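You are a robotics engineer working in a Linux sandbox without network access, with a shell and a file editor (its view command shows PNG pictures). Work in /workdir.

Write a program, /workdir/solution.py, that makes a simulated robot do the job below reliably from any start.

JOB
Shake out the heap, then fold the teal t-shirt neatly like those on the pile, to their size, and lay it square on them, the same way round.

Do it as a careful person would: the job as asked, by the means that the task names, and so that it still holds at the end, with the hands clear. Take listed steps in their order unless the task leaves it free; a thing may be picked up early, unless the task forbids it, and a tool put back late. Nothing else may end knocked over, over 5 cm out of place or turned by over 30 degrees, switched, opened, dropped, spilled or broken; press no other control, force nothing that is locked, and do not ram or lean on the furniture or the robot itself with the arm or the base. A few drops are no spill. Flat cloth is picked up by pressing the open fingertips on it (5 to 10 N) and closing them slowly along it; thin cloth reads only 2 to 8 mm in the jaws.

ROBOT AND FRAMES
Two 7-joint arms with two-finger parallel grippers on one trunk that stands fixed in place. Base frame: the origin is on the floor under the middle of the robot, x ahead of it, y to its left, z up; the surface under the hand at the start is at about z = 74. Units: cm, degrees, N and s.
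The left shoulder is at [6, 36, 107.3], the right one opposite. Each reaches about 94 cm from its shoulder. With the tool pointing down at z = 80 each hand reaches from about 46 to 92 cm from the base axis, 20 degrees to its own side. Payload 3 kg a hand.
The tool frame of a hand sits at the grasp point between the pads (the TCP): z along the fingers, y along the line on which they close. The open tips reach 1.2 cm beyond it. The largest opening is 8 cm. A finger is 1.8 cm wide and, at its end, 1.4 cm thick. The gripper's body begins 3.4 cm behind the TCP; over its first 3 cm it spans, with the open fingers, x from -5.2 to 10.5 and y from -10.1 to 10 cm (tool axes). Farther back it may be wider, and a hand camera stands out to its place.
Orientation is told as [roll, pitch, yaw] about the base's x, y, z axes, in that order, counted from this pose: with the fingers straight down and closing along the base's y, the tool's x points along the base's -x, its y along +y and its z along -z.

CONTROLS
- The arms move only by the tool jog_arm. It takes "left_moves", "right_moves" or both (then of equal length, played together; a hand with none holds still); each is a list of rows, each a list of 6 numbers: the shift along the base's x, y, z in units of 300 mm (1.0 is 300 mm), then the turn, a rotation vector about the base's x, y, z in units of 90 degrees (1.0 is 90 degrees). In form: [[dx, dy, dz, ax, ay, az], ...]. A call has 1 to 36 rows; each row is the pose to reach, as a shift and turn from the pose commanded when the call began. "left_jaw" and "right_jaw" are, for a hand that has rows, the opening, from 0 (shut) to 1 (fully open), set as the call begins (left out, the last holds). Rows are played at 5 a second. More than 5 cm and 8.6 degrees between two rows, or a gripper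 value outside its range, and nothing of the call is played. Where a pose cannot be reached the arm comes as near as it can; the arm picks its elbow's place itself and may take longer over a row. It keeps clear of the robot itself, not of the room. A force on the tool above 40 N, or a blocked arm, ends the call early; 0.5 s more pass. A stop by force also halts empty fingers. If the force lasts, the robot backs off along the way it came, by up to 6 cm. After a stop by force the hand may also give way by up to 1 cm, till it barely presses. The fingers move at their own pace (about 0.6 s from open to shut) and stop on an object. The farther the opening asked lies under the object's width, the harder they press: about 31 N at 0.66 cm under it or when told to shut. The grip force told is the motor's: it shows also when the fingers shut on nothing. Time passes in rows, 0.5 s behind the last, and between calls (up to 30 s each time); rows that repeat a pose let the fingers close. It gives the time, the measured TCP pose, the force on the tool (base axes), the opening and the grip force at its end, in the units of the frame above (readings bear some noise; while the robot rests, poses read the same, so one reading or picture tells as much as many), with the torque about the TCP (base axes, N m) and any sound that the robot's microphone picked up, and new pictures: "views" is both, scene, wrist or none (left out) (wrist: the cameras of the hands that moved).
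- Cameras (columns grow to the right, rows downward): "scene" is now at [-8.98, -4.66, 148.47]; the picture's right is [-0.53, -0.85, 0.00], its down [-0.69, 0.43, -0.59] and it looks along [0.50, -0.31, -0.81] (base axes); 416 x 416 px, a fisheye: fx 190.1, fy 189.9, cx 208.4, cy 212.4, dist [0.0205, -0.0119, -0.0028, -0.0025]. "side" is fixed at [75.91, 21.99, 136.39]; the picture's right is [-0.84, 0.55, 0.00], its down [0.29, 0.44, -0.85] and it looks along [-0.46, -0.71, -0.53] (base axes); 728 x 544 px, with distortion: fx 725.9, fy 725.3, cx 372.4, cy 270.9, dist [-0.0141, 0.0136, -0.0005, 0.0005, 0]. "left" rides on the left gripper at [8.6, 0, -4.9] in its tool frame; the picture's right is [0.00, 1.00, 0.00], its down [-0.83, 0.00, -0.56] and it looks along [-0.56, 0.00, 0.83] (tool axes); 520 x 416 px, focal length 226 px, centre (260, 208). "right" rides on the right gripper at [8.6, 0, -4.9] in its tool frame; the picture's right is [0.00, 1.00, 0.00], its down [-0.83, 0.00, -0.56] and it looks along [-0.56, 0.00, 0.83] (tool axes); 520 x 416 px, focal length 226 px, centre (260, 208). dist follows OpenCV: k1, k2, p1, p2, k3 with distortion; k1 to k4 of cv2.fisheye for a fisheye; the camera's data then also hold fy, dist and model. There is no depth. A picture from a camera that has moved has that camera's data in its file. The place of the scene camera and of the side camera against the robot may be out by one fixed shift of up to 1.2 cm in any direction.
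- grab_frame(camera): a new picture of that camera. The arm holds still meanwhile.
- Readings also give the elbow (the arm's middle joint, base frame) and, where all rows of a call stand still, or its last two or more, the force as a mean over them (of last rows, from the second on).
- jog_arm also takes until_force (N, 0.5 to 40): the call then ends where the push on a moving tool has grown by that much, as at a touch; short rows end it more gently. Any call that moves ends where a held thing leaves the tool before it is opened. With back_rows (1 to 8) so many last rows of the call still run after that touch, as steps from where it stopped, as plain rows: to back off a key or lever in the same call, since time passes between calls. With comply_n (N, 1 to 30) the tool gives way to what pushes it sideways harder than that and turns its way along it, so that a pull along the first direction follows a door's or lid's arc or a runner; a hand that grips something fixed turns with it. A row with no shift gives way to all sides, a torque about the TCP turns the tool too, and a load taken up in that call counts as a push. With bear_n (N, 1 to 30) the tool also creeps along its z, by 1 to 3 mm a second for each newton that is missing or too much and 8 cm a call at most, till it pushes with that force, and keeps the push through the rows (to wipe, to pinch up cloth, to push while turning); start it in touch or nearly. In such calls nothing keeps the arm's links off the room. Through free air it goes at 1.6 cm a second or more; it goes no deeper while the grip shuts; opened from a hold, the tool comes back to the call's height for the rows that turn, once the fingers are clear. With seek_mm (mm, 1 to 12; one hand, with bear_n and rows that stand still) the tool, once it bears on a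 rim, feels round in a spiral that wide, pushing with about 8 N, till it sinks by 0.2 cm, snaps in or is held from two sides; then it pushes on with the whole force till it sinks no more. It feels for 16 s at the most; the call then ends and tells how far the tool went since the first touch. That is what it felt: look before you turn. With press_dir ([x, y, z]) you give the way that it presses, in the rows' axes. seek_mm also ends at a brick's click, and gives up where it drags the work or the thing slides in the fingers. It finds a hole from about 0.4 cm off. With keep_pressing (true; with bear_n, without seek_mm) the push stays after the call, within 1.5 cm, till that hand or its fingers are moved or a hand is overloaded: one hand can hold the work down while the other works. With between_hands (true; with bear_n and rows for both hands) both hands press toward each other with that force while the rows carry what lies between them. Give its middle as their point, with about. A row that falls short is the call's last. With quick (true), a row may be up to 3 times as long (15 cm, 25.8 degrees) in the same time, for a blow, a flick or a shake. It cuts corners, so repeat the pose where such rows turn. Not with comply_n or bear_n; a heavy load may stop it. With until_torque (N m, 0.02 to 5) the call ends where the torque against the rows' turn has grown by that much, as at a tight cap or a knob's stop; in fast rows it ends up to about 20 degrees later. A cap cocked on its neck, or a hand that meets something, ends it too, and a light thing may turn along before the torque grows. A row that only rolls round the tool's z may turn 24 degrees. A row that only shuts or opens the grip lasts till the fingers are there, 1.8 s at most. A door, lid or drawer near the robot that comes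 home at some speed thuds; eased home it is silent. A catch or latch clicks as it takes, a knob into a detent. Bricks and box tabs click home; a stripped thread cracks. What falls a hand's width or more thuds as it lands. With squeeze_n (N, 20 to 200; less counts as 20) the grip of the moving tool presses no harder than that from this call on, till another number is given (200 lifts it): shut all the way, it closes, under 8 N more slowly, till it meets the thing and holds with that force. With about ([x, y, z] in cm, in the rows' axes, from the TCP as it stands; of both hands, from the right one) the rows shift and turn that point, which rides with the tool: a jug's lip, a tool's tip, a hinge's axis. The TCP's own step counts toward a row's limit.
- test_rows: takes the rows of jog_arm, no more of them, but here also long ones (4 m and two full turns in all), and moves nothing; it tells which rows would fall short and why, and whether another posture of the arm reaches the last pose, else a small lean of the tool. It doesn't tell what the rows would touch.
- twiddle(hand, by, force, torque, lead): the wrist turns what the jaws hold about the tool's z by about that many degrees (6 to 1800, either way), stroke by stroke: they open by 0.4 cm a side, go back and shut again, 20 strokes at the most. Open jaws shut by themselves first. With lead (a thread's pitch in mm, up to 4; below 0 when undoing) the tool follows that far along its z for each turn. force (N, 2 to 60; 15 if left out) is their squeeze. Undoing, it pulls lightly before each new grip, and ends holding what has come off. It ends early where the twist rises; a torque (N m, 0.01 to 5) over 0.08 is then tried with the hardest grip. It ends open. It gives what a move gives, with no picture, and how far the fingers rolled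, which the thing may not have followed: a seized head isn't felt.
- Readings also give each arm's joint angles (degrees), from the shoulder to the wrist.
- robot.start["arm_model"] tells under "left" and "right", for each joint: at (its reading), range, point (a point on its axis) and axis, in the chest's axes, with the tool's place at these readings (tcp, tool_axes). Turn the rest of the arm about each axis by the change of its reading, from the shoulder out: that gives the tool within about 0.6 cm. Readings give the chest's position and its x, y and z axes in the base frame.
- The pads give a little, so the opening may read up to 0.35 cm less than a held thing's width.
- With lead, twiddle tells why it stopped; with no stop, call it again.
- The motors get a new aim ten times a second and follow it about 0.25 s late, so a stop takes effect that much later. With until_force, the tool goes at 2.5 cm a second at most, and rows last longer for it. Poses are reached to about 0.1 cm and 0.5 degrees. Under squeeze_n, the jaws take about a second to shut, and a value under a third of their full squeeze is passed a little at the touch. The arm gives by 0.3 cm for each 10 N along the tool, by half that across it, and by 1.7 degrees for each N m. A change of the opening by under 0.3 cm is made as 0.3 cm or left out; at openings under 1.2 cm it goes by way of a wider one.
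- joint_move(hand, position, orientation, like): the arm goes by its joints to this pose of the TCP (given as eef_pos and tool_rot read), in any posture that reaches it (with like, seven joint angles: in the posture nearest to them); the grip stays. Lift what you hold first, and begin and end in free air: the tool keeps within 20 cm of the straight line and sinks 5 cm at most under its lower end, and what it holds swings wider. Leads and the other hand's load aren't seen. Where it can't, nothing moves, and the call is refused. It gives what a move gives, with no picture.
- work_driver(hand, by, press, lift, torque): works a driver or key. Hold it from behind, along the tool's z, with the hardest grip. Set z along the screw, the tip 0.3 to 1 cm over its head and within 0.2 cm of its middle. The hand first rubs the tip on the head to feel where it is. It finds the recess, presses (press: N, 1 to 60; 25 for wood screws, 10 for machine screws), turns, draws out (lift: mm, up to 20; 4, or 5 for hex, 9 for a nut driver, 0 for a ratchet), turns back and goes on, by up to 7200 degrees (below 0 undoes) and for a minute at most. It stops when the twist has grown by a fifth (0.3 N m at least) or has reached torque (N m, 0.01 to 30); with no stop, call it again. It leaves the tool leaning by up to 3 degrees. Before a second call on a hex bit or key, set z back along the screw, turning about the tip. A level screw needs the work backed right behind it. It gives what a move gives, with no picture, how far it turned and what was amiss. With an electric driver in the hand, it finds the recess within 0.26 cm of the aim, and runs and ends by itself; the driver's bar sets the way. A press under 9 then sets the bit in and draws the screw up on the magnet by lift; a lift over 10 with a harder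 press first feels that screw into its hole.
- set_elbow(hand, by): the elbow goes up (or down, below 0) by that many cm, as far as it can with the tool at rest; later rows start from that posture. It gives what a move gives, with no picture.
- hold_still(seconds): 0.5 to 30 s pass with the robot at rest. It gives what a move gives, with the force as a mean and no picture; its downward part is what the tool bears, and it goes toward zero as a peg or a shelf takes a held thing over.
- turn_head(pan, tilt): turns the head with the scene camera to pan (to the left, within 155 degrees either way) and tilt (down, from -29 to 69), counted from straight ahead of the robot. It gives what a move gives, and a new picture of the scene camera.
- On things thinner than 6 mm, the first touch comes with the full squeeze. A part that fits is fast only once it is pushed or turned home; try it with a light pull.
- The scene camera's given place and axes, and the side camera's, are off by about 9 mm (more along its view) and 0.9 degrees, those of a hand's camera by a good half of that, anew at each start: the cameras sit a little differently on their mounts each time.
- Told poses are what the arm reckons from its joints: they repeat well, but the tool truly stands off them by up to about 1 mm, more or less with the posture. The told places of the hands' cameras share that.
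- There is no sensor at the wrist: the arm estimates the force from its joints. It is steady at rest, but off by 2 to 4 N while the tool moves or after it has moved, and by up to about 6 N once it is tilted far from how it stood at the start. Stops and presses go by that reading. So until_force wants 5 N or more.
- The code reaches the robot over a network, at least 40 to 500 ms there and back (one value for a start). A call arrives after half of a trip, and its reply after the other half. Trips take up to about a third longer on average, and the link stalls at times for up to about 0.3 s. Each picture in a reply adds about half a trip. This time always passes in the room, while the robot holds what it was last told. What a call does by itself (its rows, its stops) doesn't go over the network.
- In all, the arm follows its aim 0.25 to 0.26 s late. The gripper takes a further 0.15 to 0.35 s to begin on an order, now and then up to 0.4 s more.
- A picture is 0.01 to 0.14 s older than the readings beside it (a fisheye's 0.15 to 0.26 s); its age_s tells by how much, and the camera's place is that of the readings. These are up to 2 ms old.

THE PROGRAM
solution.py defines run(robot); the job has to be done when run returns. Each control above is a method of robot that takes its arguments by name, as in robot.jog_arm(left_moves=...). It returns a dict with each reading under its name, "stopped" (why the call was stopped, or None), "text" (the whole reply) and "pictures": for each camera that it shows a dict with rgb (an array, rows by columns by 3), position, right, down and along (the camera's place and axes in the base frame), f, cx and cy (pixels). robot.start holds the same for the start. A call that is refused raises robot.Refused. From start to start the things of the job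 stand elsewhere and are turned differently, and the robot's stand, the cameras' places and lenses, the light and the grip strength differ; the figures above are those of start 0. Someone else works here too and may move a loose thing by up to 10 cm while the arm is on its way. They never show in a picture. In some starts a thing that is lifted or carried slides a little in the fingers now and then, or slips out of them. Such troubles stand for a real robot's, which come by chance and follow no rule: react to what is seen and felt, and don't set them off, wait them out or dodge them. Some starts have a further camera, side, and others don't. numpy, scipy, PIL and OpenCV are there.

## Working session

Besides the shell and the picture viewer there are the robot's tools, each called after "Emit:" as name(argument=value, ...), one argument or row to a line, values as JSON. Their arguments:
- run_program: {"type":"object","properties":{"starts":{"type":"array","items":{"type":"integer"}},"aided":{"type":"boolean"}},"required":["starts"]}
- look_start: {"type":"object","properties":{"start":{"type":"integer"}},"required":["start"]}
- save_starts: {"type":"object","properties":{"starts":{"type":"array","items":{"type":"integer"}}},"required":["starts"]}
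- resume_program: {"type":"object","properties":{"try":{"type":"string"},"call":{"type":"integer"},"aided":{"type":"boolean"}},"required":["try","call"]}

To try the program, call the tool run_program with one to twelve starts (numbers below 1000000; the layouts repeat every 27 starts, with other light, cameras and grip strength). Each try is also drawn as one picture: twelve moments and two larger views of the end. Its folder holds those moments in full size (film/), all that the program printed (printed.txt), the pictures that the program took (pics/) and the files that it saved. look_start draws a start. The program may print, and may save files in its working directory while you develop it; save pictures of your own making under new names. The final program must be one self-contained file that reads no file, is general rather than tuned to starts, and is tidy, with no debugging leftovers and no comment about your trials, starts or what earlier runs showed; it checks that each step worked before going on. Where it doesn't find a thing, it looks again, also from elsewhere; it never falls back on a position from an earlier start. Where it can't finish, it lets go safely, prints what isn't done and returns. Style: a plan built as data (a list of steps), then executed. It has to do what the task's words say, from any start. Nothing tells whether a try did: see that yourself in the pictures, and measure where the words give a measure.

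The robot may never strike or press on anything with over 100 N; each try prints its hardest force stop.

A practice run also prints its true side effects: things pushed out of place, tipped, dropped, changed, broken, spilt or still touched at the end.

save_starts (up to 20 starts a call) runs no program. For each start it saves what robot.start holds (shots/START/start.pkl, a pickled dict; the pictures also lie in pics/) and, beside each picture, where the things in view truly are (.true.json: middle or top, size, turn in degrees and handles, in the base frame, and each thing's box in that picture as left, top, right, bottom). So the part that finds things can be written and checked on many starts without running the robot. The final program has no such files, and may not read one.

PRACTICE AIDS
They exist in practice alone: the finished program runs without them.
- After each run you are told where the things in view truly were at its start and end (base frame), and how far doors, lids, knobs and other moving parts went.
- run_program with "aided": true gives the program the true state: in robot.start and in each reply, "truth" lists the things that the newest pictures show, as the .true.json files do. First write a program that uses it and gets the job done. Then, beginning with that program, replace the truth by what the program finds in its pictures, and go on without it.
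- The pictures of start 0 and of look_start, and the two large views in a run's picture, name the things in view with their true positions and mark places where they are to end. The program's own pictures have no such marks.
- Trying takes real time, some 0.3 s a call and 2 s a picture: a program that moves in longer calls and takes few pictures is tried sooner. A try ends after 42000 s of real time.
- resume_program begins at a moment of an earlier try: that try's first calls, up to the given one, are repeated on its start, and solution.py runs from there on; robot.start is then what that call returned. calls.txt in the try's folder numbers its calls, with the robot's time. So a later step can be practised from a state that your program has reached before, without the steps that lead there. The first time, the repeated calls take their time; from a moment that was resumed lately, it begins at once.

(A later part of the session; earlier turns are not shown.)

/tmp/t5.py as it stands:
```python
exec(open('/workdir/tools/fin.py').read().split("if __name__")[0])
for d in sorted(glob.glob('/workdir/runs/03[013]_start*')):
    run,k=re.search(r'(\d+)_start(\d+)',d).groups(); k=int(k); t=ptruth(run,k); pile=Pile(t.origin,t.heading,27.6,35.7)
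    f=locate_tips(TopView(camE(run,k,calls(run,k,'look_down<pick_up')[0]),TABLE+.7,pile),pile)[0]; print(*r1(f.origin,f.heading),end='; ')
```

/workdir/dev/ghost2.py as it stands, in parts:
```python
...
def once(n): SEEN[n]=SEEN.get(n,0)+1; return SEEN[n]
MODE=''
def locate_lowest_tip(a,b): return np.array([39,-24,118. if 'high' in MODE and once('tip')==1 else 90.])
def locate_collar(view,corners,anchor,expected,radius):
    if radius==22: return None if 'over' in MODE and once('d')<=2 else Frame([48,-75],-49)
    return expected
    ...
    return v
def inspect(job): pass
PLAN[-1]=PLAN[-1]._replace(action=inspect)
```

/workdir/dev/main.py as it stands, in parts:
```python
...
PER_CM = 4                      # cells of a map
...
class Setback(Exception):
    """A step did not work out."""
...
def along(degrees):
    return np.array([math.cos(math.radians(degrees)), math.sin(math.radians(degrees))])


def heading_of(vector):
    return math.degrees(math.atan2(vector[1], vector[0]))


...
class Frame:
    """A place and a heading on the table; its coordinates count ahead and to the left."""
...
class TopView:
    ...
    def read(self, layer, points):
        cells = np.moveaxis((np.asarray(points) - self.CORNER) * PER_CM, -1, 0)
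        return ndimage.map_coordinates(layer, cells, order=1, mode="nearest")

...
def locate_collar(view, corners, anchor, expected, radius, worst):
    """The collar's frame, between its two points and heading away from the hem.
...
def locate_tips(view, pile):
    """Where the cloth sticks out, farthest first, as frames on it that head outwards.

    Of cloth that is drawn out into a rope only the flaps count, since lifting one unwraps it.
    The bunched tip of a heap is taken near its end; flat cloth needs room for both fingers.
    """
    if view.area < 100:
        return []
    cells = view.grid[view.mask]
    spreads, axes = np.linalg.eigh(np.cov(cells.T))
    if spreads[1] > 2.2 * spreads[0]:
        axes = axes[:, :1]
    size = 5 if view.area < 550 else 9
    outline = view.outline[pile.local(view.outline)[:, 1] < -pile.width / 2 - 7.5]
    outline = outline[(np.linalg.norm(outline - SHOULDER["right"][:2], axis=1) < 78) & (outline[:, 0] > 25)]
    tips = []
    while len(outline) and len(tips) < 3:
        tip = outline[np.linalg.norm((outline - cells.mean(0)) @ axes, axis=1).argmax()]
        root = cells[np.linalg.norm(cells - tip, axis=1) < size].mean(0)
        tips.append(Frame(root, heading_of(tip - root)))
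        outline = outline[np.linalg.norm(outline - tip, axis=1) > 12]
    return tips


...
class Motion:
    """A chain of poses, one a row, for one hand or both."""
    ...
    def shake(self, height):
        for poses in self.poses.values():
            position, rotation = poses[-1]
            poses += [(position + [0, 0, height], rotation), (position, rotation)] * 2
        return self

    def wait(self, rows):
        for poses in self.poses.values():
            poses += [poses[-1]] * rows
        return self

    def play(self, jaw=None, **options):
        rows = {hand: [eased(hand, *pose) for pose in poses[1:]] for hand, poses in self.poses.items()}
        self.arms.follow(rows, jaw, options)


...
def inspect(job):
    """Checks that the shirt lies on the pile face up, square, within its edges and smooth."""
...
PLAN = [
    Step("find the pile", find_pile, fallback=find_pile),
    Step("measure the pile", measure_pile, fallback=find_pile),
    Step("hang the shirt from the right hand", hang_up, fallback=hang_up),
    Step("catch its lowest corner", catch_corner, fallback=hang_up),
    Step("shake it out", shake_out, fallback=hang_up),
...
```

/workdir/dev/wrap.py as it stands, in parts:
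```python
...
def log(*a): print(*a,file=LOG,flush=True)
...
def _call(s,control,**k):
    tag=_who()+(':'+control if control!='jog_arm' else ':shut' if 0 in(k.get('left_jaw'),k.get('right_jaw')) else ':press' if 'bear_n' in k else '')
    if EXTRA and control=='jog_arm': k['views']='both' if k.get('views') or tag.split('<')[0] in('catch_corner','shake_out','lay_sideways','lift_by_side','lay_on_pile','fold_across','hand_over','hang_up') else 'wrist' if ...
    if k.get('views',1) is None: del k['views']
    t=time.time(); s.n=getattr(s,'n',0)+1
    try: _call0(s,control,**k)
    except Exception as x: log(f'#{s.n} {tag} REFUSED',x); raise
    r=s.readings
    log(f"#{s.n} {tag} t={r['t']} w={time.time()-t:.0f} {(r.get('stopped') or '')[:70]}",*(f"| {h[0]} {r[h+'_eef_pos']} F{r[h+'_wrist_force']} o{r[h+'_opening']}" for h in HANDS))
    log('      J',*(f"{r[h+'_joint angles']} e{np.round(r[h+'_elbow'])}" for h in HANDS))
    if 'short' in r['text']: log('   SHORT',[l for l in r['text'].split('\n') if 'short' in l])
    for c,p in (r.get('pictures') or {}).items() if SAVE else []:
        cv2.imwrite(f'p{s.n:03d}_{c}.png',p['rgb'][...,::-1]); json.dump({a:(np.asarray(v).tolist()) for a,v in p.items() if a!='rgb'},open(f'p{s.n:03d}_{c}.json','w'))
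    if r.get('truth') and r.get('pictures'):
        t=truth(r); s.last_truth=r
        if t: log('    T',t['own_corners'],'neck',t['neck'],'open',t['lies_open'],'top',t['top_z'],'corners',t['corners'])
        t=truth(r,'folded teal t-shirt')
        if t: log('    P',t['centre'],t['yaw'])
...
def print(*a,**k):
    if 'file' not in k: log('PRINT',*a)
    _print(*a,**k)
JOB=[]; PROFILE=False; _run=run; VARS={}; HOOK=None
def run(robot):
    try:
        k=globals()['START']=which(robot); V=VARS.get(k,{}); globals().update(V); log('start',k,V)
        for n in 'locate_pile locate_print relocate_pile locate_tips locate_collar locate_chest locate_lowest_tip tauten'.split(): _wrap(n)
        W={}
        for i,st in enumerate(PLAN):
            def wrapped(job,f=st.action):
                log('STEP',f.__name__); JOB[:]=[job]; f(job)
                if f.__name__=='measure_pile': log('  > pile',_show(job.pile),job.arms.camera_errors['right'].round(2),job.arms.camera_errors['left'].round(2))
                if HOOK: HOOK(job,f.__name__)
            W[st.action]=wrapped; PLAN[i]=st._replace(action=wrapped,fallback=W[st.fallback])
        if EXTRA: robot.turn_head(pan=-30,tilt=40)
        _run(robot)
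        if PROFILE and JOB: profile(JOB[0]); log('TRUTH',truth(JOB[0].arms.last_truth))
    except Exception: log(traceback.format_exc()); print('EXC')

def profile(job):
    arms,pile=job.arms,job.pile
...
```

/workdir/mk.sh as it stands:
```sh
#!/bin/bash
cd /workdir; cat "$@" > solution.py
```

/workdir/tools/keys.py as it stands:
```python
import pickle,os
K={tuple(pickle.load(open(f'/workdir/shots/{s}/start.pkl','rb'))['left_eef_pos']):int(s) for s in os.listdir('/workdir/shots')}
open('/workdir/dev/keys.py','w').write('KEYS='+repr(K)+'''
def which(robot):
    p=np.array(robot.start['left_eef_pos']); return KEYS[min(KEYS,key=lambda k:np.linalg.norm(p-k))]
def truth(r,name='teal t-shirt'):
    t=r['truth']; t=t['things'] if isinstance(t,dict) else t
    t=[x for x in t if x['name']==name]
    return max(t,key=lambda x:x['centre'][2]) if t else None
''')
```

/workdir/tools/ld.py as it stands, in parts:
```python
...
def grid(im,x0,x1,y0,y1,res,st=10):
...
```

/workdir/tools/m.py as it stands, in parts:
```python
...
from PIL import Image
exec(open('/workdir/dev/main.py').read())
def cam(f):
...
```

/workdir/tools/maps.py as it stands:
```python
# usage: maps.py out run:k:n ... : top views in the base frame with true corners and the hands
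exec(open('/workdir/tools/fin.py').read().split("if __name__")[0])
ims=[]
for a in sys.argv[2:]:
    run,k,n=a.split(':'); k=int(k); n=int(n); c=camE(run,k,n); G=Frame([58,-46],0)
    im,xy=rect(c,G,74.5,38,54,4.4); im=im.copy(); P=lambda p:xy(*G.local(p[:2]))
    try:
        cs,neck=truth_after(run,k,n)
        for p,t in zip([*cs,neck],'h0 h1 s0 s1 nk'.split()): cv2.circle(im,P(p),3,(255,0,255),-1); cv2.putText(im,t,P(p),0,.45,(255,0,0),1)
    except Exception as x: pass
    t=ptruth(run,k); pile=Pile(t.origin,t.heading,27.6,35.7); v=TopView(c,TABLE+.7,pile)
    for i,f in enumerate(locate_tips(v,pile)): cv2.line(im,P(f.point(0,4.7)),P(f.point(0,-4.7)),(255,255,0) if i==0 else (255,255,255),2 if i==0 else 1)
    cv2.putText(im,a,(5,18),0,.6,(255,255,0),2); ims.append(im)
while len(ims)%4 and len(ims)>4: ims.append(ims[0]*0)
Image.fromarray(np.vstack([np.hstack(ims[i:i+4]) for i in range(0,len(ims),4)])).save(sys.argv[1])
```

View /tmp/n15.png

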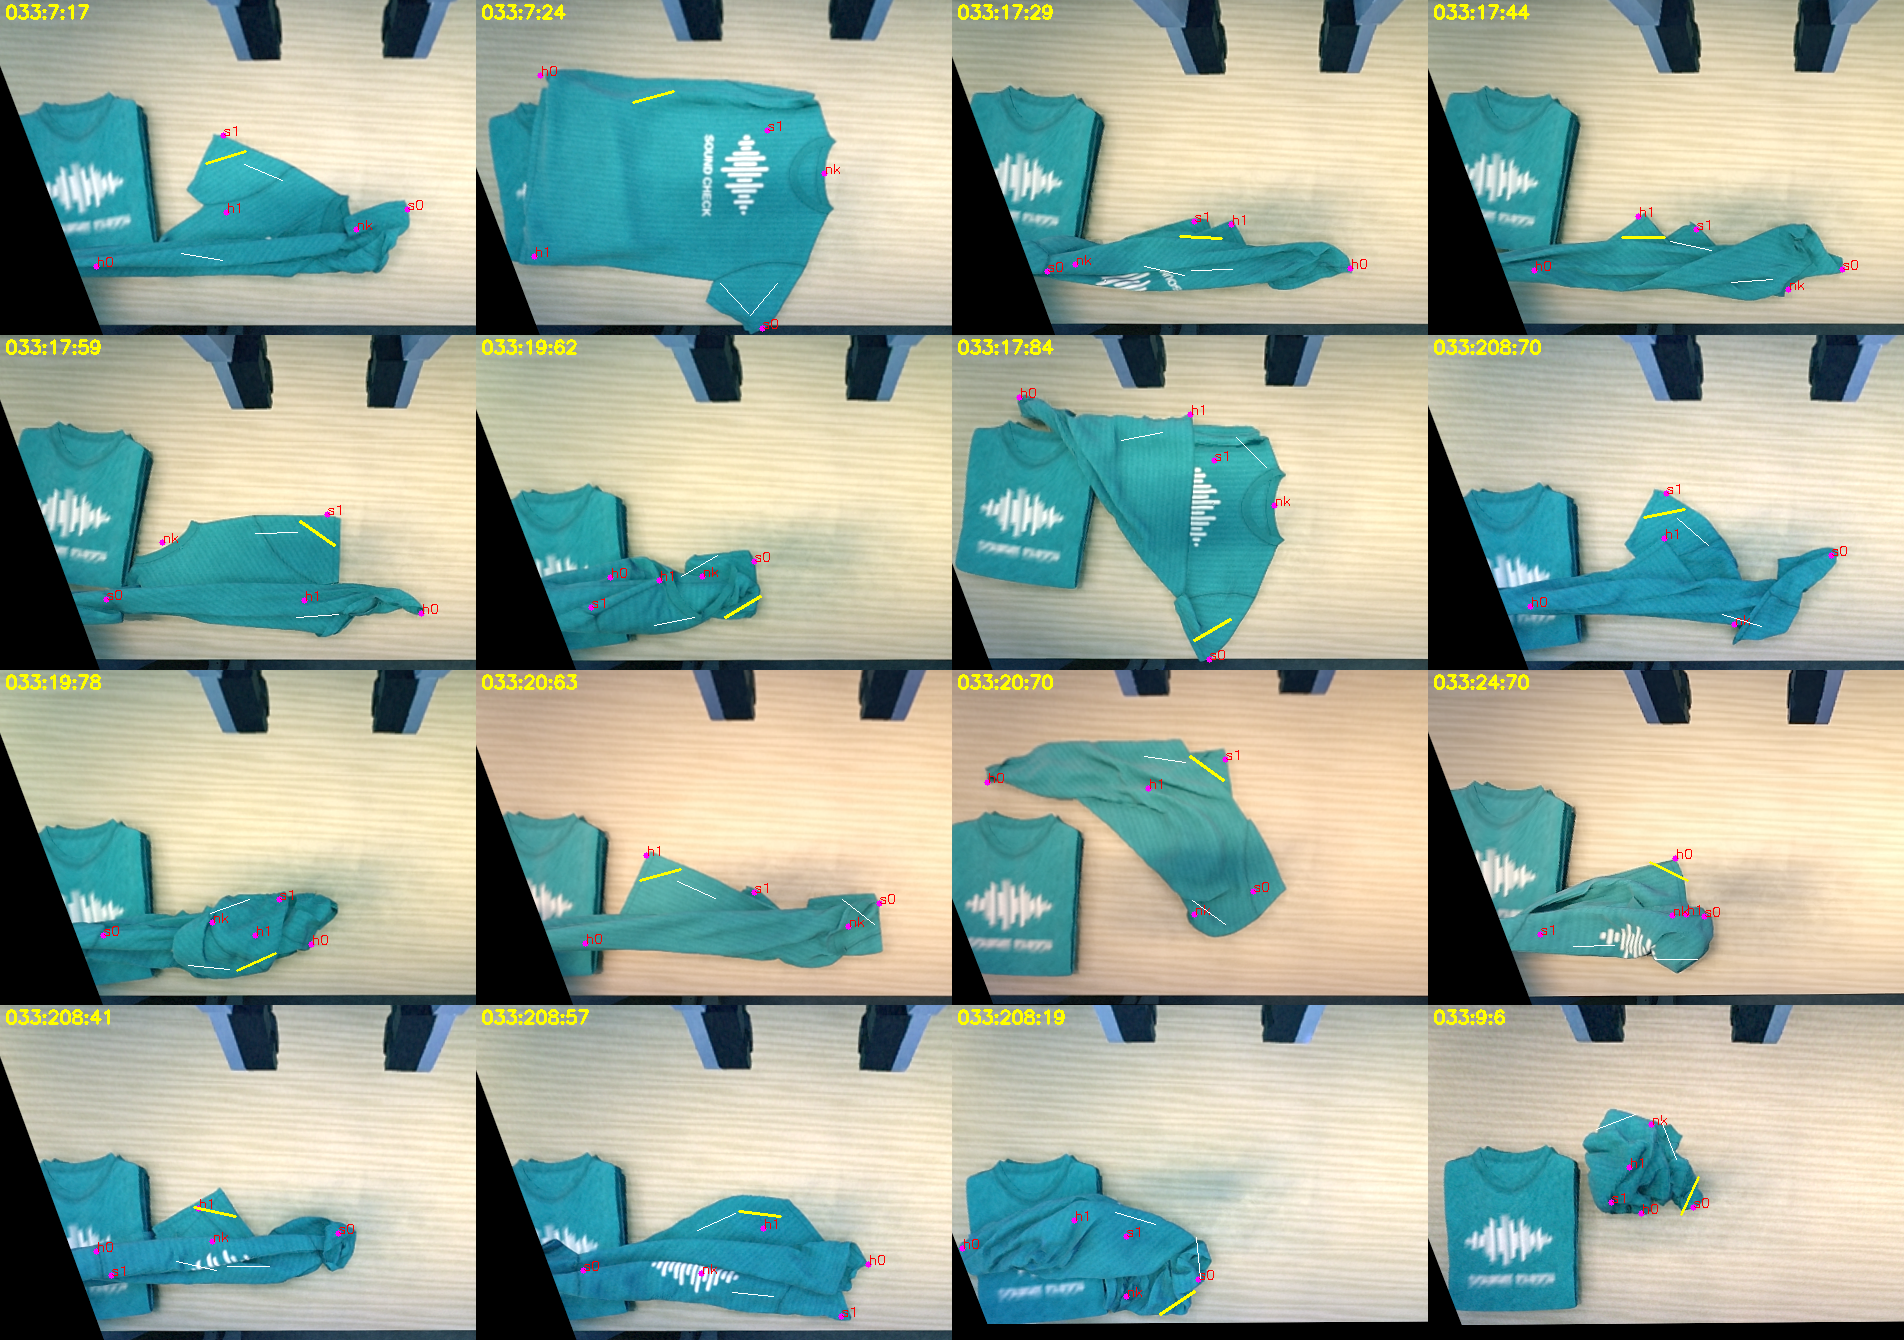

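```bash
cd /workdir && cat > /tmp/ed.py <<'E'
s=open('/workdir/dev/main.py').read()
def rep(a,b,n=1):
    global s
    assert s.count(a)==n,(s.count(a),a)
    s=s.replace(a,b)
rep('''    tips = []
    while len(outline) and len(tips) < 3:
        tip = outline[np.linalg.norm((outline - cells.mean(0)) @ axes, axis=1).argmax()]
''','''    pointed = 1 - ndimage.gaussian_filter(view.mask.astype(float), 3 * PER_CM)
    tips = []
    while len(outline) and len(tips) < 3:
        reach = np.linalg.norm((outline - cells.mean(0)) @ axes, axis=1)
        tip = outline[(reach * view.read(pointed, outline)).argmax()]
''')
open('/workdir/dev/main.py','w').write(s)
E
python /tmp/ed.py; python /tmp/t5.py; python tools/maps.py /tmp/n15.png 033:7:24 033:7:30 033:17:29 033:17:44 033:19:62 033:19:78 033:208:57 033:208:19
```

```text
[52.9, -51.5] -114.5; [52.7, -51.4] -116.8; [52.8, -51.7] -107.9; [52.7, -51.6] -116.3; [52.8, -51.7] -107.9; [52.8, -51.4] -108.2; [52.8, -51.4] -118.2; [52.8, -51.5] -113.0; [52.8, -51.5] -113.0; [52.8, -51.4] -118.7; [52.8, -51.7] -108.1; [52.8, -51.5] -111.9; [52.8, -51.5] -112.3; [52.7, -51.6] -116.7; [52.8, -51.7] -108.2; [52.5, -51.6] -117.9; [52.8, -51.4] -118.0; [52.7, -51.4] -117.5; [52.8, -51.4] -118.5; [52.6, -51.5] -114.2; [52.8, -51.5] -112.5; [52.6, -51.4] -120.2; [52.6, -51.5] -114.7; [52.6, -51.5] -114.7; [52.6, -51.5] -113.0; [52.7, -51.6] -116.8; [52.7, -51.6] -117.0; [52.8, -51.5] -112.4; [52.9, -51.4] -108.4; [52.6, -51.4] -119.6; [52.8, -51.5] -113.0; [52.6, -51.4] -120.1; [52.6, -51.5] -113.2; [52.6, -51.4] -120.4; [52.8, -51.7] -111.6; [52.8, -51.7] -107.6; 
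```

View /tmp/n15.png

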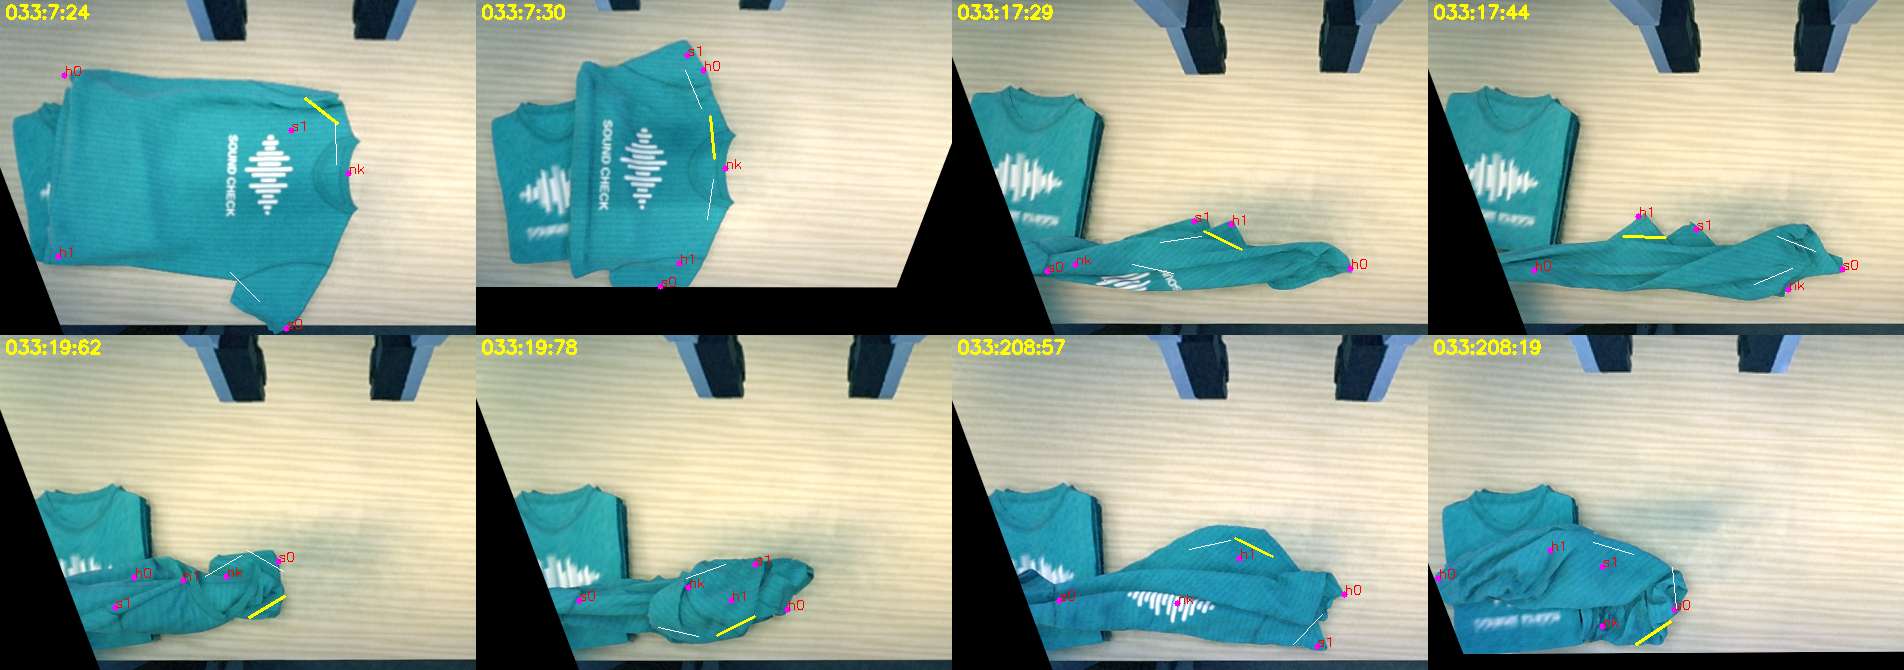

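```bash
cd /workdir && python - <<'E'
s=open('dev/wrap.py').read()
s=s.replace("""            W[st.action]=wrapped; PLAN[i]=st._replace(action=wrapped,fallback=W[st.fallback])
""","""            W[st.action]=wrapped
        PLAN[:]=[st._replace(action=W[st.action],fallback=W[st.fallback]) for st in PLAN]
""")
s=s.replace("log('STEP',f.__name__); JOB[:]=[job]; f(job)","log('STEP',f.__name__); JOB[:]=[job]\n                if f.__name__=='hang_up' and time.time()-T0>LIMIT: raise Done()\n                f(job)")
s=s.replace("JOB=[];","class Done(Exception): pass\nT0=time.time(); LIMIT=1e9\nJOB=[];")
s=s.replace("    except Exception: log(traceback.format_exc()); print('EXC')\n\ndef profile","    except Done: print('practice stopped')\n    except Exception: log(traceback.format_exc()); print('EXC')\n\ndef profile")
s=s.replace("if PROFILE and JOB: profile","if PROFILE and JOB and FINISHED: profile").replace("LIMIT=1e9","LIMIT=1e9; FINISHED=[]")
s=s.replace("                if HOOK: HOOK(job,f.__name__)","                if HOOK: HOOK(job,f.__name__)\n                if f.__name__=='inspect': FINISHED.append(1)")
s=s.replace("'hand_over','hang_up')","'put_down','hang_up')")
open('dev/wrap.py','w').write(s)
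g=open('dev/ghost2.py').read()
g=g.replace("def locate_collar(view,corners,anchor,expected,radius):","def locate_collar(view,corners,anchor,expected,radius,worst):")
g=g.replace("def inspect(job): pass\nPLAN[-1]=PLAN[-1]._replace(action=inspect)","_insp=inspect\ndef inspect(job): pass\nPLAN[:]=[s._replace(action=inspect if s.action is _insp else s.action,fallback=inspect if s.fallback is _insp else s.fallback) for s in PLAN]\ndef locate_chest(camera,planned): return planned,not('flip' in MODE and once('f')==1)")
open('dev/ghost2.py','w').write(g)
E
cat > dev/v3.py <<'E'
PROFILE=True; LIMIT=12500
DONE=set(); FIRST=None; FLIPS=0; HSHAKE=False; AGAIN=False; LAID=[]
def first(k):
    if k in DONE: return False
    DONE.add(k); return True
_lt=locate_tips
def locate_tips(view,pile):
    if FIRST is not None and first('t'):
        cells=view.grid[view.mask]; az,size=FIRST; tip=view.outline[(view.outline@along(az)).argmax()]
        root=cells[np.linalg.norm(cells-tip,axis=1)<size].mean(0); return [Frame(root,heading_of(tip-root))]
    return _lt(view,pile)
_lc=locate_chest
def locate_chest(camera,planned):
    r=_lc(camera,planned)
    if r and not r[1]: LAID.append('down')
    return (r[0],False) if r and FLIPS and first('f') else r
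FAULT=None
def HOOK(job,step):
    if step=='inspect' and FAULT=='redo' and first('r'): raise Setback('forced redo')
    if step=='catch_corner' and FAULT=='slip' and first('s'):
        Motion(job.arms,'right').wait(6).play(jaw=1); raise Setback('forced slip')
    if step=='hang_up' and HSHAKE: Motion(job.arms,'right').shake(-10).shake(-10).wait(2).play()
    if step=='spread' and AGAIN and not LAID: raise Setback('forced restart')
def v(az,size,sh): return dict(FIRST=(az,size),HSHAKE=sh,AGAIN=True)
VARS={7:dict(FLIPS=1),208:dict(FLIPS=1),212:dict(FAULT='redo'),204:dict(FAULT='slip',AGAIN=True),
 6:v(0,7,False),8:v(-45,6,True),11:v(180,6,False),12:v(20,9,True),14:v(-20,6,False),16:v(-160,7,True),22:v(0,16,False),25:v(150,7,True)}
E
./mk.sh dev/main.py dev/keys.py dev/wrap.py dev/ghost2.py dev/v3.py; python tools/fake2.py 7 2>&1 | tail -3;  grep "STEP\|PRINT\|Error" /tmp/dry/log.txt | tr '\n' ' ' | cut -c1-700; echo
echo "VARS={17:dict(FAULT='slip',FIRST=(0,7),HSHAKE=True,MODE='over flip')}" >> solution.py; python tools/fake2.py 17 2>&1 | tail -5; grep "STEP\|PRINT\|Error" /tmp/dry/log.txt | tr '\n' ' ' | cut -c1-900
```

```text
The shirt lies folded on the pile.
EXC
STEP find_pile STEP measure_pile STEP hang_up STEP catch_corner STEP shake_out STEP spread STEP fold_across STEP lift_by_side STEP lay_on_pile STEP release STEP smooth STEP inspect PRINT The shirt lies folded on the pile. AttributeError: 'Arms' object has no attribute 'last_truth' PRINT EXC 

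Trying to catch its lowest corner: forced slip.
Trying to shake it out: no shoulder lies flat.
The shirt lies folded on the pile.
EXC
STEP find_pile STEP measure_pile STEP hang_up STEP catch_corner PRINT Trying to catch its lowest corner: forced slip. STEP hang_up STEP catch_corner STEP shake_out PRINT Trying to shake it out: no shoulder lies flat. STEP hang_up STEP catch_corner STEP shake_out STEP spread STEP fold_across STEP lift_by_side STEP lay_on_pile STEP release STEP smooth STEP inspect PRINT The shirt lies folded on the pile. AttributeError: 'Arms' object has no attribute 'last_truth' PRINT EXC 
```

```bash
cd /workdir && cp dev/main.py dev/main_034.py && ./mk.sh dev/main.py dev/keys.py dev/wrap.py dev/v3.py && python -c "
import ast;ast.parse(open('solution.py').read())"
```

```text
(no output)
```

Emit:
run_program(
  starts=[7,208,212,204,6,8,11,12,14,16,22,25],
  aided=true,
)

```text
start 7: the program ran to its end; ended at 431 s after 133 calls; force stops 0; side effects: none; picture: runs/034_start7/film.png
truly, at the start (base frame, cm): teal t-shirt middle [58.0, -39.7, 78.4], its own corners (two of the hem, then the upper outer ends) [[48.6, -40.5, 74.4], [59.1, -37.9, 74.2], [50.0, -52.3, 75.2], [51.1, -33.8, 74.1]], the middle of its top edge [68.9, -42.9, 74.5], 12% lying open; folded teal t-shirt middle [55.7, -12.6, 76.9], turned -82.0 degrees; folded teal t-shirt middle [57.1, -11.2, 74.9], turned -85.0 degrees
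truly, at the end (base frame, cm): teal t-shirt middle [54.2, -13.0, 79.1], its own corners (two of the hem, then the upper outer ends) [[65.6, -10.9, 79.0], [65.2, -16.7, 78.4], [59.3, -6.6, 79.3], [61.9, -17.2, 78.0]], the middle of its top edge [72.5, -11.4, 78.1], 30% lying open; folded teal t-shirt middle [55.9, -12.7, 76.9], turned -81.0 degrees; folded teal t-shirt middle [57.1, -11.2, 74.9], turned -85.0 degrees
Trying to check that it lies neatly: the shirt is creased.
Trying to shake it out: no shoulder lies flat.
The shirt lies folded on the pile.

start 208: the program ran to its end; ended at 275 s after 91 calls; force stops 0; side effects: band tee is still touched; picture: runs/034_start208/film.png
truly, at the start (base frame, cm): teal t-shirt middle [58.0, -39.7, 78.4], its own corners (two of the hem, then the upper outer ends) [[48.6, -40.5, 74.4], [59.1, -37.9, 74.2], [50.0, -52.3, 75.2], [51.1, -33.8, 74.1]], the middle of its top edge [68.9, -42.9, 74.5], 12% lying open; folded teal t-shirt middle [43.1, -13.4, 76.9], turned -85.0 degrees; folded teal t-shirt middle [44.6, -12.4, 74.9], turned -87.0 degrees
truly, at the end (base frame, cm): teal t-shirt middle [38.1, -50.2, 77.1], its own corners (two of the hem, then the upper outer ends) [[52.3, -30.3, 74.8], [33.5, -15.0, 91.4], [40.6, -41.5, 74.5], [45.5, -81.3, 74.3]], the middle of its top edge [39.0, -75.7, 76.2], 33% lying open; folded teal t-shirt middle [43.2, -13.4, 76.9], turned -85.0 degrees; folded teal t-shirt middle [44.6, -12.4, 74.9], turned -87.0 degrees
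Trying to fold its hem under: an arm cannot reach where it should go.
Trying to shake it out: the shirt was not held by two opposite corners.
Trying to shake it out: no shoulder lies flat.
practice stopped

start 212: the program ran to its end; ended at 389 s after 114 calls; force stops 0; side effects: none; picture: runs/034_start212/film.png
truly, at the start (base frame, cm): teal t-shirt middle [58.0, -39.7, 78.4], its own corners (two of the hem, then the upper outer ends) [[48.6, -40.5, 74.4], [59.1, -37.9, 74.2], [50.0, -52.3, 75.2], [51.1, -33.8, 74.1]], the middle of its top edge [68.9, -42.9, 74.5], 12% lying open; folded teal t-shirt middle [57.3, -11.9, 76.9], turned -84.0 degrees; folded teal t-shirt middle [58.8, -10.7, 74.9], turned -87.0 degrees; purple patch plug middle [56.5, 31.4, 74.6], turned 90.0 degrees
truly, at the end (base frame, cm): teal t-shirt middle [56.4, -12.1, 79.2], its own corners (two of the hem, then the upper outer ends) [[70.0, -9.5, 78.1], [62.0, -18.4, 79.4], [60.6, -6.0, 79.1], [66.2, -15.1, 78.0]], the middle of its top edge [74.1, -10.7, 78.1], 29% lying open; folded teal t-shirt middle [57.8, -11.6, 76.9], turned -83.0 degrees; folded teal t-shirt middle [58.9, -10.6, 74.9], turned -86.0 degrees
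Trying to check that it lies neatly: forced redo.
Trying to shake it out: no shoulder lies flat.
The shirt lies folded on the pile.

start 204: the program ran to its end; ended at 393 s after 146 calls; force stops 0; side effects: band tee is still touched; picture: runs/034_start204/film.png
truly, at the start (base frame, cm): teal t-shirt middle [58.0, -39.7, 78.4], its own corners (two of the hem, then the upper outer ends) [[48.6, -40.5, 74.4], [59.1, -37.9, 74.2], [50.0, -52.3, 75.2], [51.1, -33.8, 74.1]], the middle of its top edge [68.9, -42.9, 74.5], 12% lying open; folded teal t-shirt middle [49.7, -12.7, 76.9], turned -86.0 degrees; folded teal t-shirt middle [51.2, -11.8, 74.9], turned -88.0 degrees
truly, at the end (base frame, cm): teal t-shirt middle [37.3, -38.2, 78.9], its own corners (two of the hem, then the upper outer ends) [[47.3, -41.9, 74.2], [37.7, -27.8, 74.9], [35.9, -18.1, 88.0], [39.6, -34.7, 78.5]], the middle of its top edge [38.1, -26.9, 85.7], 17% lying open; folded teal t-shirt middle [49.6, -12.7, 76.9], turned -86.0 degrees; folded teal t-shirt middle [51.2, -11.8, 74.9], turned -88.0 degrees
Trying to catch its lowest corner: forced slip.
Trying to shake it out: the shirt was not held by two opposite corners.
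Trying to shake it out: no shoulder lies flat.
Trying to fold its hem under: an arm cannot reach where it should go.
Trying to hang the shirt from the right hand: an arm cannot reach where it should go.
Trying to shake it out: an arm cannot reach where it should go.
Trying to hang the shirt from the right hand: an arm cannot reach where it should go.
Trying to hang the shirt from the right hand: an arm cannot reach where it should go.
Trying to hang the shirt from the right hand: an arm cannot reach where it should go.
Trying to hang the shirt from the right hand: an arm cannot reach where it should go.
practice stopped

start 6: the program ran to its end; ended at 300 s after 105 calls; force stops 0; side effects: band tee is still touched; picture: runs/034_start6/film.png
truly, at the start (base frame, cm): teal t-shirt middle [58.0, -39.7, 78.4], its own corners (two of the hem, then the upper outer ends) [[48.6, -40.5, 74.4], [59.1, -37.9, 74.2], [50.0, -52.3, 75.2], [51.1, -33.8, 74.1]], the middle of its top edge [68.9, -42.9, 74.5], 12% lying open; folded teal t-shirt middle [52.6, -7.5, 76.9], turned -88.0 degrees; folded teal t-shirt middle [54.3, -6.9, 74.9], turned -91.0 degrees
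truly, at the end (base frame, cm): teal t-shirt middle [37.2, -50.5, 78.1], its own corners (two of the hem, then the upper outer ends) [[44.2, -71.4, 75.9], [44.4, -54.5, 74.1], [35.3, -16.3, 92.7], [38.7, -76.7, 74.2]], the middle of its top edge [43.8, -45.2, 75.0], 22% lying open; folded teal t-shirt middle [53.5, -7.5, 76.9], turned -88.0 degrees; folded teal t-shirt middle [55.2, -7.0, 74.9], turned -91.0 degrees
Trying to shake it out: the shirt was not held by two opposite corners.
Trying to fold its hem under: an arm cannot reach where it should go.
Trying to hang the shirt from the right hand: an arm cannot reach where it should go.
Trying to shake it out: an arm cannot reach where it should go.
Trying to shake it out: the shirt was not held by two opposite corners.
practice stopped

start 8: the program ran to its end; ended at 442 s after 153 calls; force stops 0; side effects: none; picture: runs/034_start8/film.png
truly, at the start (base frame, cm): teal t-shirt middle [58.0, -39.7, 78.4], its own corners (two of the hem, then the upper outer ends) [[48.6, -40.5, 74.4], [59.1, -37.9, 74.2], [50.0, -52.3, 75.2], [51.1, -33.8, 74.1]], the middle of its top edge [68.9, -42.9, 74.5], 12% lying open; folded teal t-shirt middle [54.0, -9.4, 76.9], turned -84.0 degrees; folded teal t-shirt middle [55.5, -8.2, 74.9], turned -87.0 degrees
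truly, at the end (base frame, cm): teal t-shirt middle [39.4, -52.7, 75.6], its own corners (two of the hem, then the upper outer ends) [[41.5, -15.6, 78.3], [55.9, -36.3, 75.2], [37.8, -82.9, 74.9], [53.7, -46.2, 74.1]], the middle of its top edge [35.3, -77.9, 74.2], 32% lying open
Trying to shake it out: no shoulder lies flat.
Trying to spread it face up: the fingers did not get hold of the cloth.
Trying to shake it out: no shoulder lies flat.
Trying to hang the shirt from the right hand: the fingers did not get hold of the cloth.
Trying to hang the shirt from the right hand: the fingers did not get hold of the cloth.
Trying to hang the shirt from the right hand: the fingers did not get hold of the cloth.
Trying to hang the shirt from the right hand: the fingers did not get hold of the cloth.
practice stopped

start 11: the program ran to its end; ended at 336 s after 109 calls; force stops 0; side effects: band tee is still touched; picture: runs/034_start11/film.png
truly, at the start (base frame, cm): teal t-shirt middle [58.0, -39.7, 78.4], its own corners (two of the hem, then the upper outer ends) [[48.6, -40.5, 74.4], [59.1, -37.9, 74.2], [50.0, -52.3, 75.2], [51.1, -33.8, 74.1]], the middle of its top edge [68.9, -42.9, 74.5], 12% lying open; folded teal t-shirt middle [47.9, -11.8, 76.9], turned -94.0 degrees; folded teal t-shirt middle [49.6, -12.0, 74.9], turned -96.0 degrees
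truly, at the end (base frame, cm): teal t-shirt middle [42.5, -48.6, 77.7], its own corners (two of the hem, then the upper outer ends) [[46.8, -71.9, 74.2], [56.9, -43.9, 74.5], [35.8, -15.4, 90.9], [48.8, -71.9, 75.5]], the middle of its top edge [51.8, -40.8, 75.9], 35% lying open; folded teal t-shirt middle [47.9, -11.8, 76.9], turned -94.0 degrees; folded teal t-shirt middle [49.6, -12.0, 74.9], turned -96.0 degrees
Trying to shake it out: the shirt was not held by two opposite corners.
Trying to shake it out: the shirt was not held by two opposite corners.
Trying to hang the shirt from the right hand: the fingers did not get hold of the cloth.
Trying to shake it out: the shirt was not held by two opposite corners.
Trying to shake it out: the shirt was not held by two opposite corners.
Trying to shake it out: the shirt was not held by two opposite corners.
practice stopped

start 12: the program ran to its end; ended at 277 s after 86 calls; force stops 0; side effects: none; picture: runs/034_start12/film.png
truly, at the start (base frame, cm): teal t-shirt middle [58.0, -39.7, 78.4], its own corners (two of the hem, then the upper outer ends) [[48.6, -40.5, 74.4], [59.1, -37.9, 74.2], [50.0, -52.3, 75.2], [51.1, -33.8, 74.1]], the middle of its top edge [68.9, -42.9, 74.5], 12% lying open; folded teal t-shirt middle [52.9, -11.3, 76.9], turned -87.0 degrees; folded teal t-shirt middle [54.5, -10.6, 74.9], turned -90.0 degrees
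truly, at the end (base frame, cm): teal t-shirt middle [49.0, -11.7, 79.7], its own corners (two of the hem, then the upper outer ends) [[39.3, -20.7, 78.1], [45.0, -4.7, 80.3], [60.5, -14.3, 78.1], [52.8, -12.8, 78.7]], the middle of its top edge [68.6, -5.3, 78.1], 27% lying open
Trying to shake it out: the shirt was not held by two opposite corners.
Trying to check that it lies neatly: the shirt overhangs the pile by 3.9 cm.
practice stopped

start 14: the program ran to its end; ended at 344 s after 126 calls; force stops 0; side effects: band tee is still touched; picture: runs/034_start14/film.png
truly, at the start (base frame, cm): teal t-shirt middle [58.0, -39.7, 78.4], its own corners (two of the hem, then the upper outer ends) [[48.6, -40.5, 74.4], [59.1, -37.9, 74.2], [50.0, -52.3, 75.2], [51.1, -33.8, 74.1]], the middle of its top edge [68.9, -42.9, 74.5], 12% lying open; folded teal t-shirt middle [54.0, -10.8, 76.9], turned -95.0 degrees; folded teal t-shirt middle [55.7, -11.1, 74.9], turned -98.0 degrees
truly, at the end (base frame, cm): teal t-shirt middle [40.6, -48.5, 77.0], its own corners (two of the hem, then the upper outer ends) [[41.1, -59.7, 74.2], [46.9, -78.2, 76.0], [63.3, -68.3, 74.4], [34.6, -15.6, 88.6]], the middle of its top edge [53.2, -31.3, 74.2], 46% lying open; folded teal t-shirt middle [54.0, -10.8, 76.9], turned -95.0 degrees; folded teal t-shirt middle [55.7, -11.1, 74.9], turned -98.0 degrees
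Trying to shake it out: the shirt was not held by two opposite corners.
Trying to fold its hem under: an arm cannot reach where it should go.
Trying to hang the shirt from the right hand: an arm cannot reach where it should go.
Trying to shake it out: an arm cannot reach where it should go.
Trying to shake it out: no shoulder lies flat.
practice stopped

start 16: the program ran to its end; ended at 572 s after 163 calls; force stops 6, the hardest at 67 N; side effects: none; picture: runs/034_start16/film.png
truly, at the start (base frame, cm): teal t-shirt middle [58.0, -39.7, 78.4], its own corners (two of the hem, then the upper outer ends) [[48.6, -40.5, 74.4], [59.1, -37.9, 74.2], [50.0, -52.3, 75.2], [51.1, -33.8, 74.1]], the middle of its top edge [68.9, -42.9, 74.5], 12% lying open; folded teal t-shirt middle [48.5, -6.5, 76.9], turned -91.0 degrees; folded teal t-shirt middle [50.2, -6.2, 74.9], turned -93.0 degrees
truly, at the end (base frame, cm): teal t-shirt middle [46.9, -5.9, 79.3], its own corners (two of the hem, then the upper outer ends) [[58.7, -7.5, 78.0], [60.6, -13.4, 78.1], [51.9, -1.2, 80.8], [52.1, -8.5, 78.0]], the middle of its top edge [64.6, -6.1, 78.1], 27% lying open; folded teal t-shirt middle [48.5, -6.5, 76.9], turned -91.0 degrees; folded teal t-shirt middle [50.2, -6.2, 74.9], turned -93.0 degrees
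Trying to spread it face up: forced restart.
Trying to hang the shirt from the right hand: the fingers did not get hold of the cloth.
Trying to hang the shirt from the right hand: the arm was stopped (stopped in row 1 (right hand): the force on the tool passed its limit at 47 N (the readings are from after the stop); the commanded pose is now the measured one).
Trying to spread it face up: forced restart.
Trying to shake it out: the shirt was not held by two opposite corners.
The shirt lies folded on the pile.

start 22: the program ran to its end; ended at 487 s after 151 calls; force stops 0; side effects: band tee is still touched; picture: runs/034_start22/film.png
truly, at the start (base frame, cm): teal t-shirt middle [58.0, -39.7, 78.4], its own corners (two of the hem, then the upper outer ends) [[48.6, -40.5, 74.4], [59.1, -37.9, 74.2], [50.0, -52.3, 75.2], [51.1, -33.8, 74.1]], the middle of its top edge [68.9, -42.9, 74.5], 12% lying open; folded teal t-shirt middle [46.4, -8.2, 76.9], turned -83.0 degrees; folded teal t-shirt middle [47.8, -7.0, 74.9], turned -86.0 degrees
truly, at the end (base frame, cm): teal t-shirt middle [39.2, -43.0, 78.2], its own corners (two of the hem, then the upper outer ends) [[49.4, -60.2, 74.5], [37.2, -79.3, 75.7], [58.5, -47.8, 74.4], [31.5, -24.5, 80.3]], the middle of its top edge [38.7, -21.7, 79.6], 34% lying open; folded teal t-shirt middle [46.4, -8.2, 76.9], turned -83.0 degrees; folded teal t-shirt middle [47.8, -7.0, 74.9], turned -86.0 degrees
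Trying to shake it out: the shirt was not held by two opposite corners.
Trying to spread it face up: forced restart.
Trying to hang the shirt from the right hand: the fingers did not get hold of the cloth.
Trying to hang the shirt from the right hand: the fingers did not get hold of the cloth.
Trying to shake it out: the shirt was not held by two opposite corners.
Trying to hang the shirt from the right hand: the fingers did not get hold of the cloth.
Trying to hang the shirt from the right hand: the fingers did not get hold of the cloth.
Trying to shake it out: no shoulder lies flat.
practice stopped

start 25: the program ran to its end; ended at 238 s after 83 calls; force stops 0; side effects: band tee is still touched; picture: runs/034_start25/film.png
truly, at the start (base frame, cm): teal t-shirt middle [58.0, -39.7, 78.4], its own corners (two of the hem, then the upper outer ends) [[48.6, -40.5, 74.4], [59.1, -37.9, 74.2], [50.0, -52.3, 75.2], [51.1, -33.8, 74.1]], the middle of its top edge [68.9, -42.9, 74.5], 12% lying open; folded teal t-shirt middle [49.1, -9.7, 76.9], turned -86.0 degrees; folded teal t-shirt middle [50.6, -8.8, 74.9], turned -88.0 degrees
truly, at the end (base frame, cm): teal t-shirt middle [41.9, -25.4, 125.7], its own corners (two of the hem, then the upper outer ends) [[36.5, -19.1, 113.4], [43.1, -20.0, 89.3], [40.6, -29.1, 98.5], [39.4, -28.2, 149.7]], the middle of its top edge [41.8, -30.9, 132.1], 8% lying open
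Trying to shake it out: the shirt was not held by two opposite corners.
Trying to shake it out: the shirt was not held by two opposite corners.
Trying to catch its lowest corner: the left hand did not catch the lowest corner.
practice stopped
```

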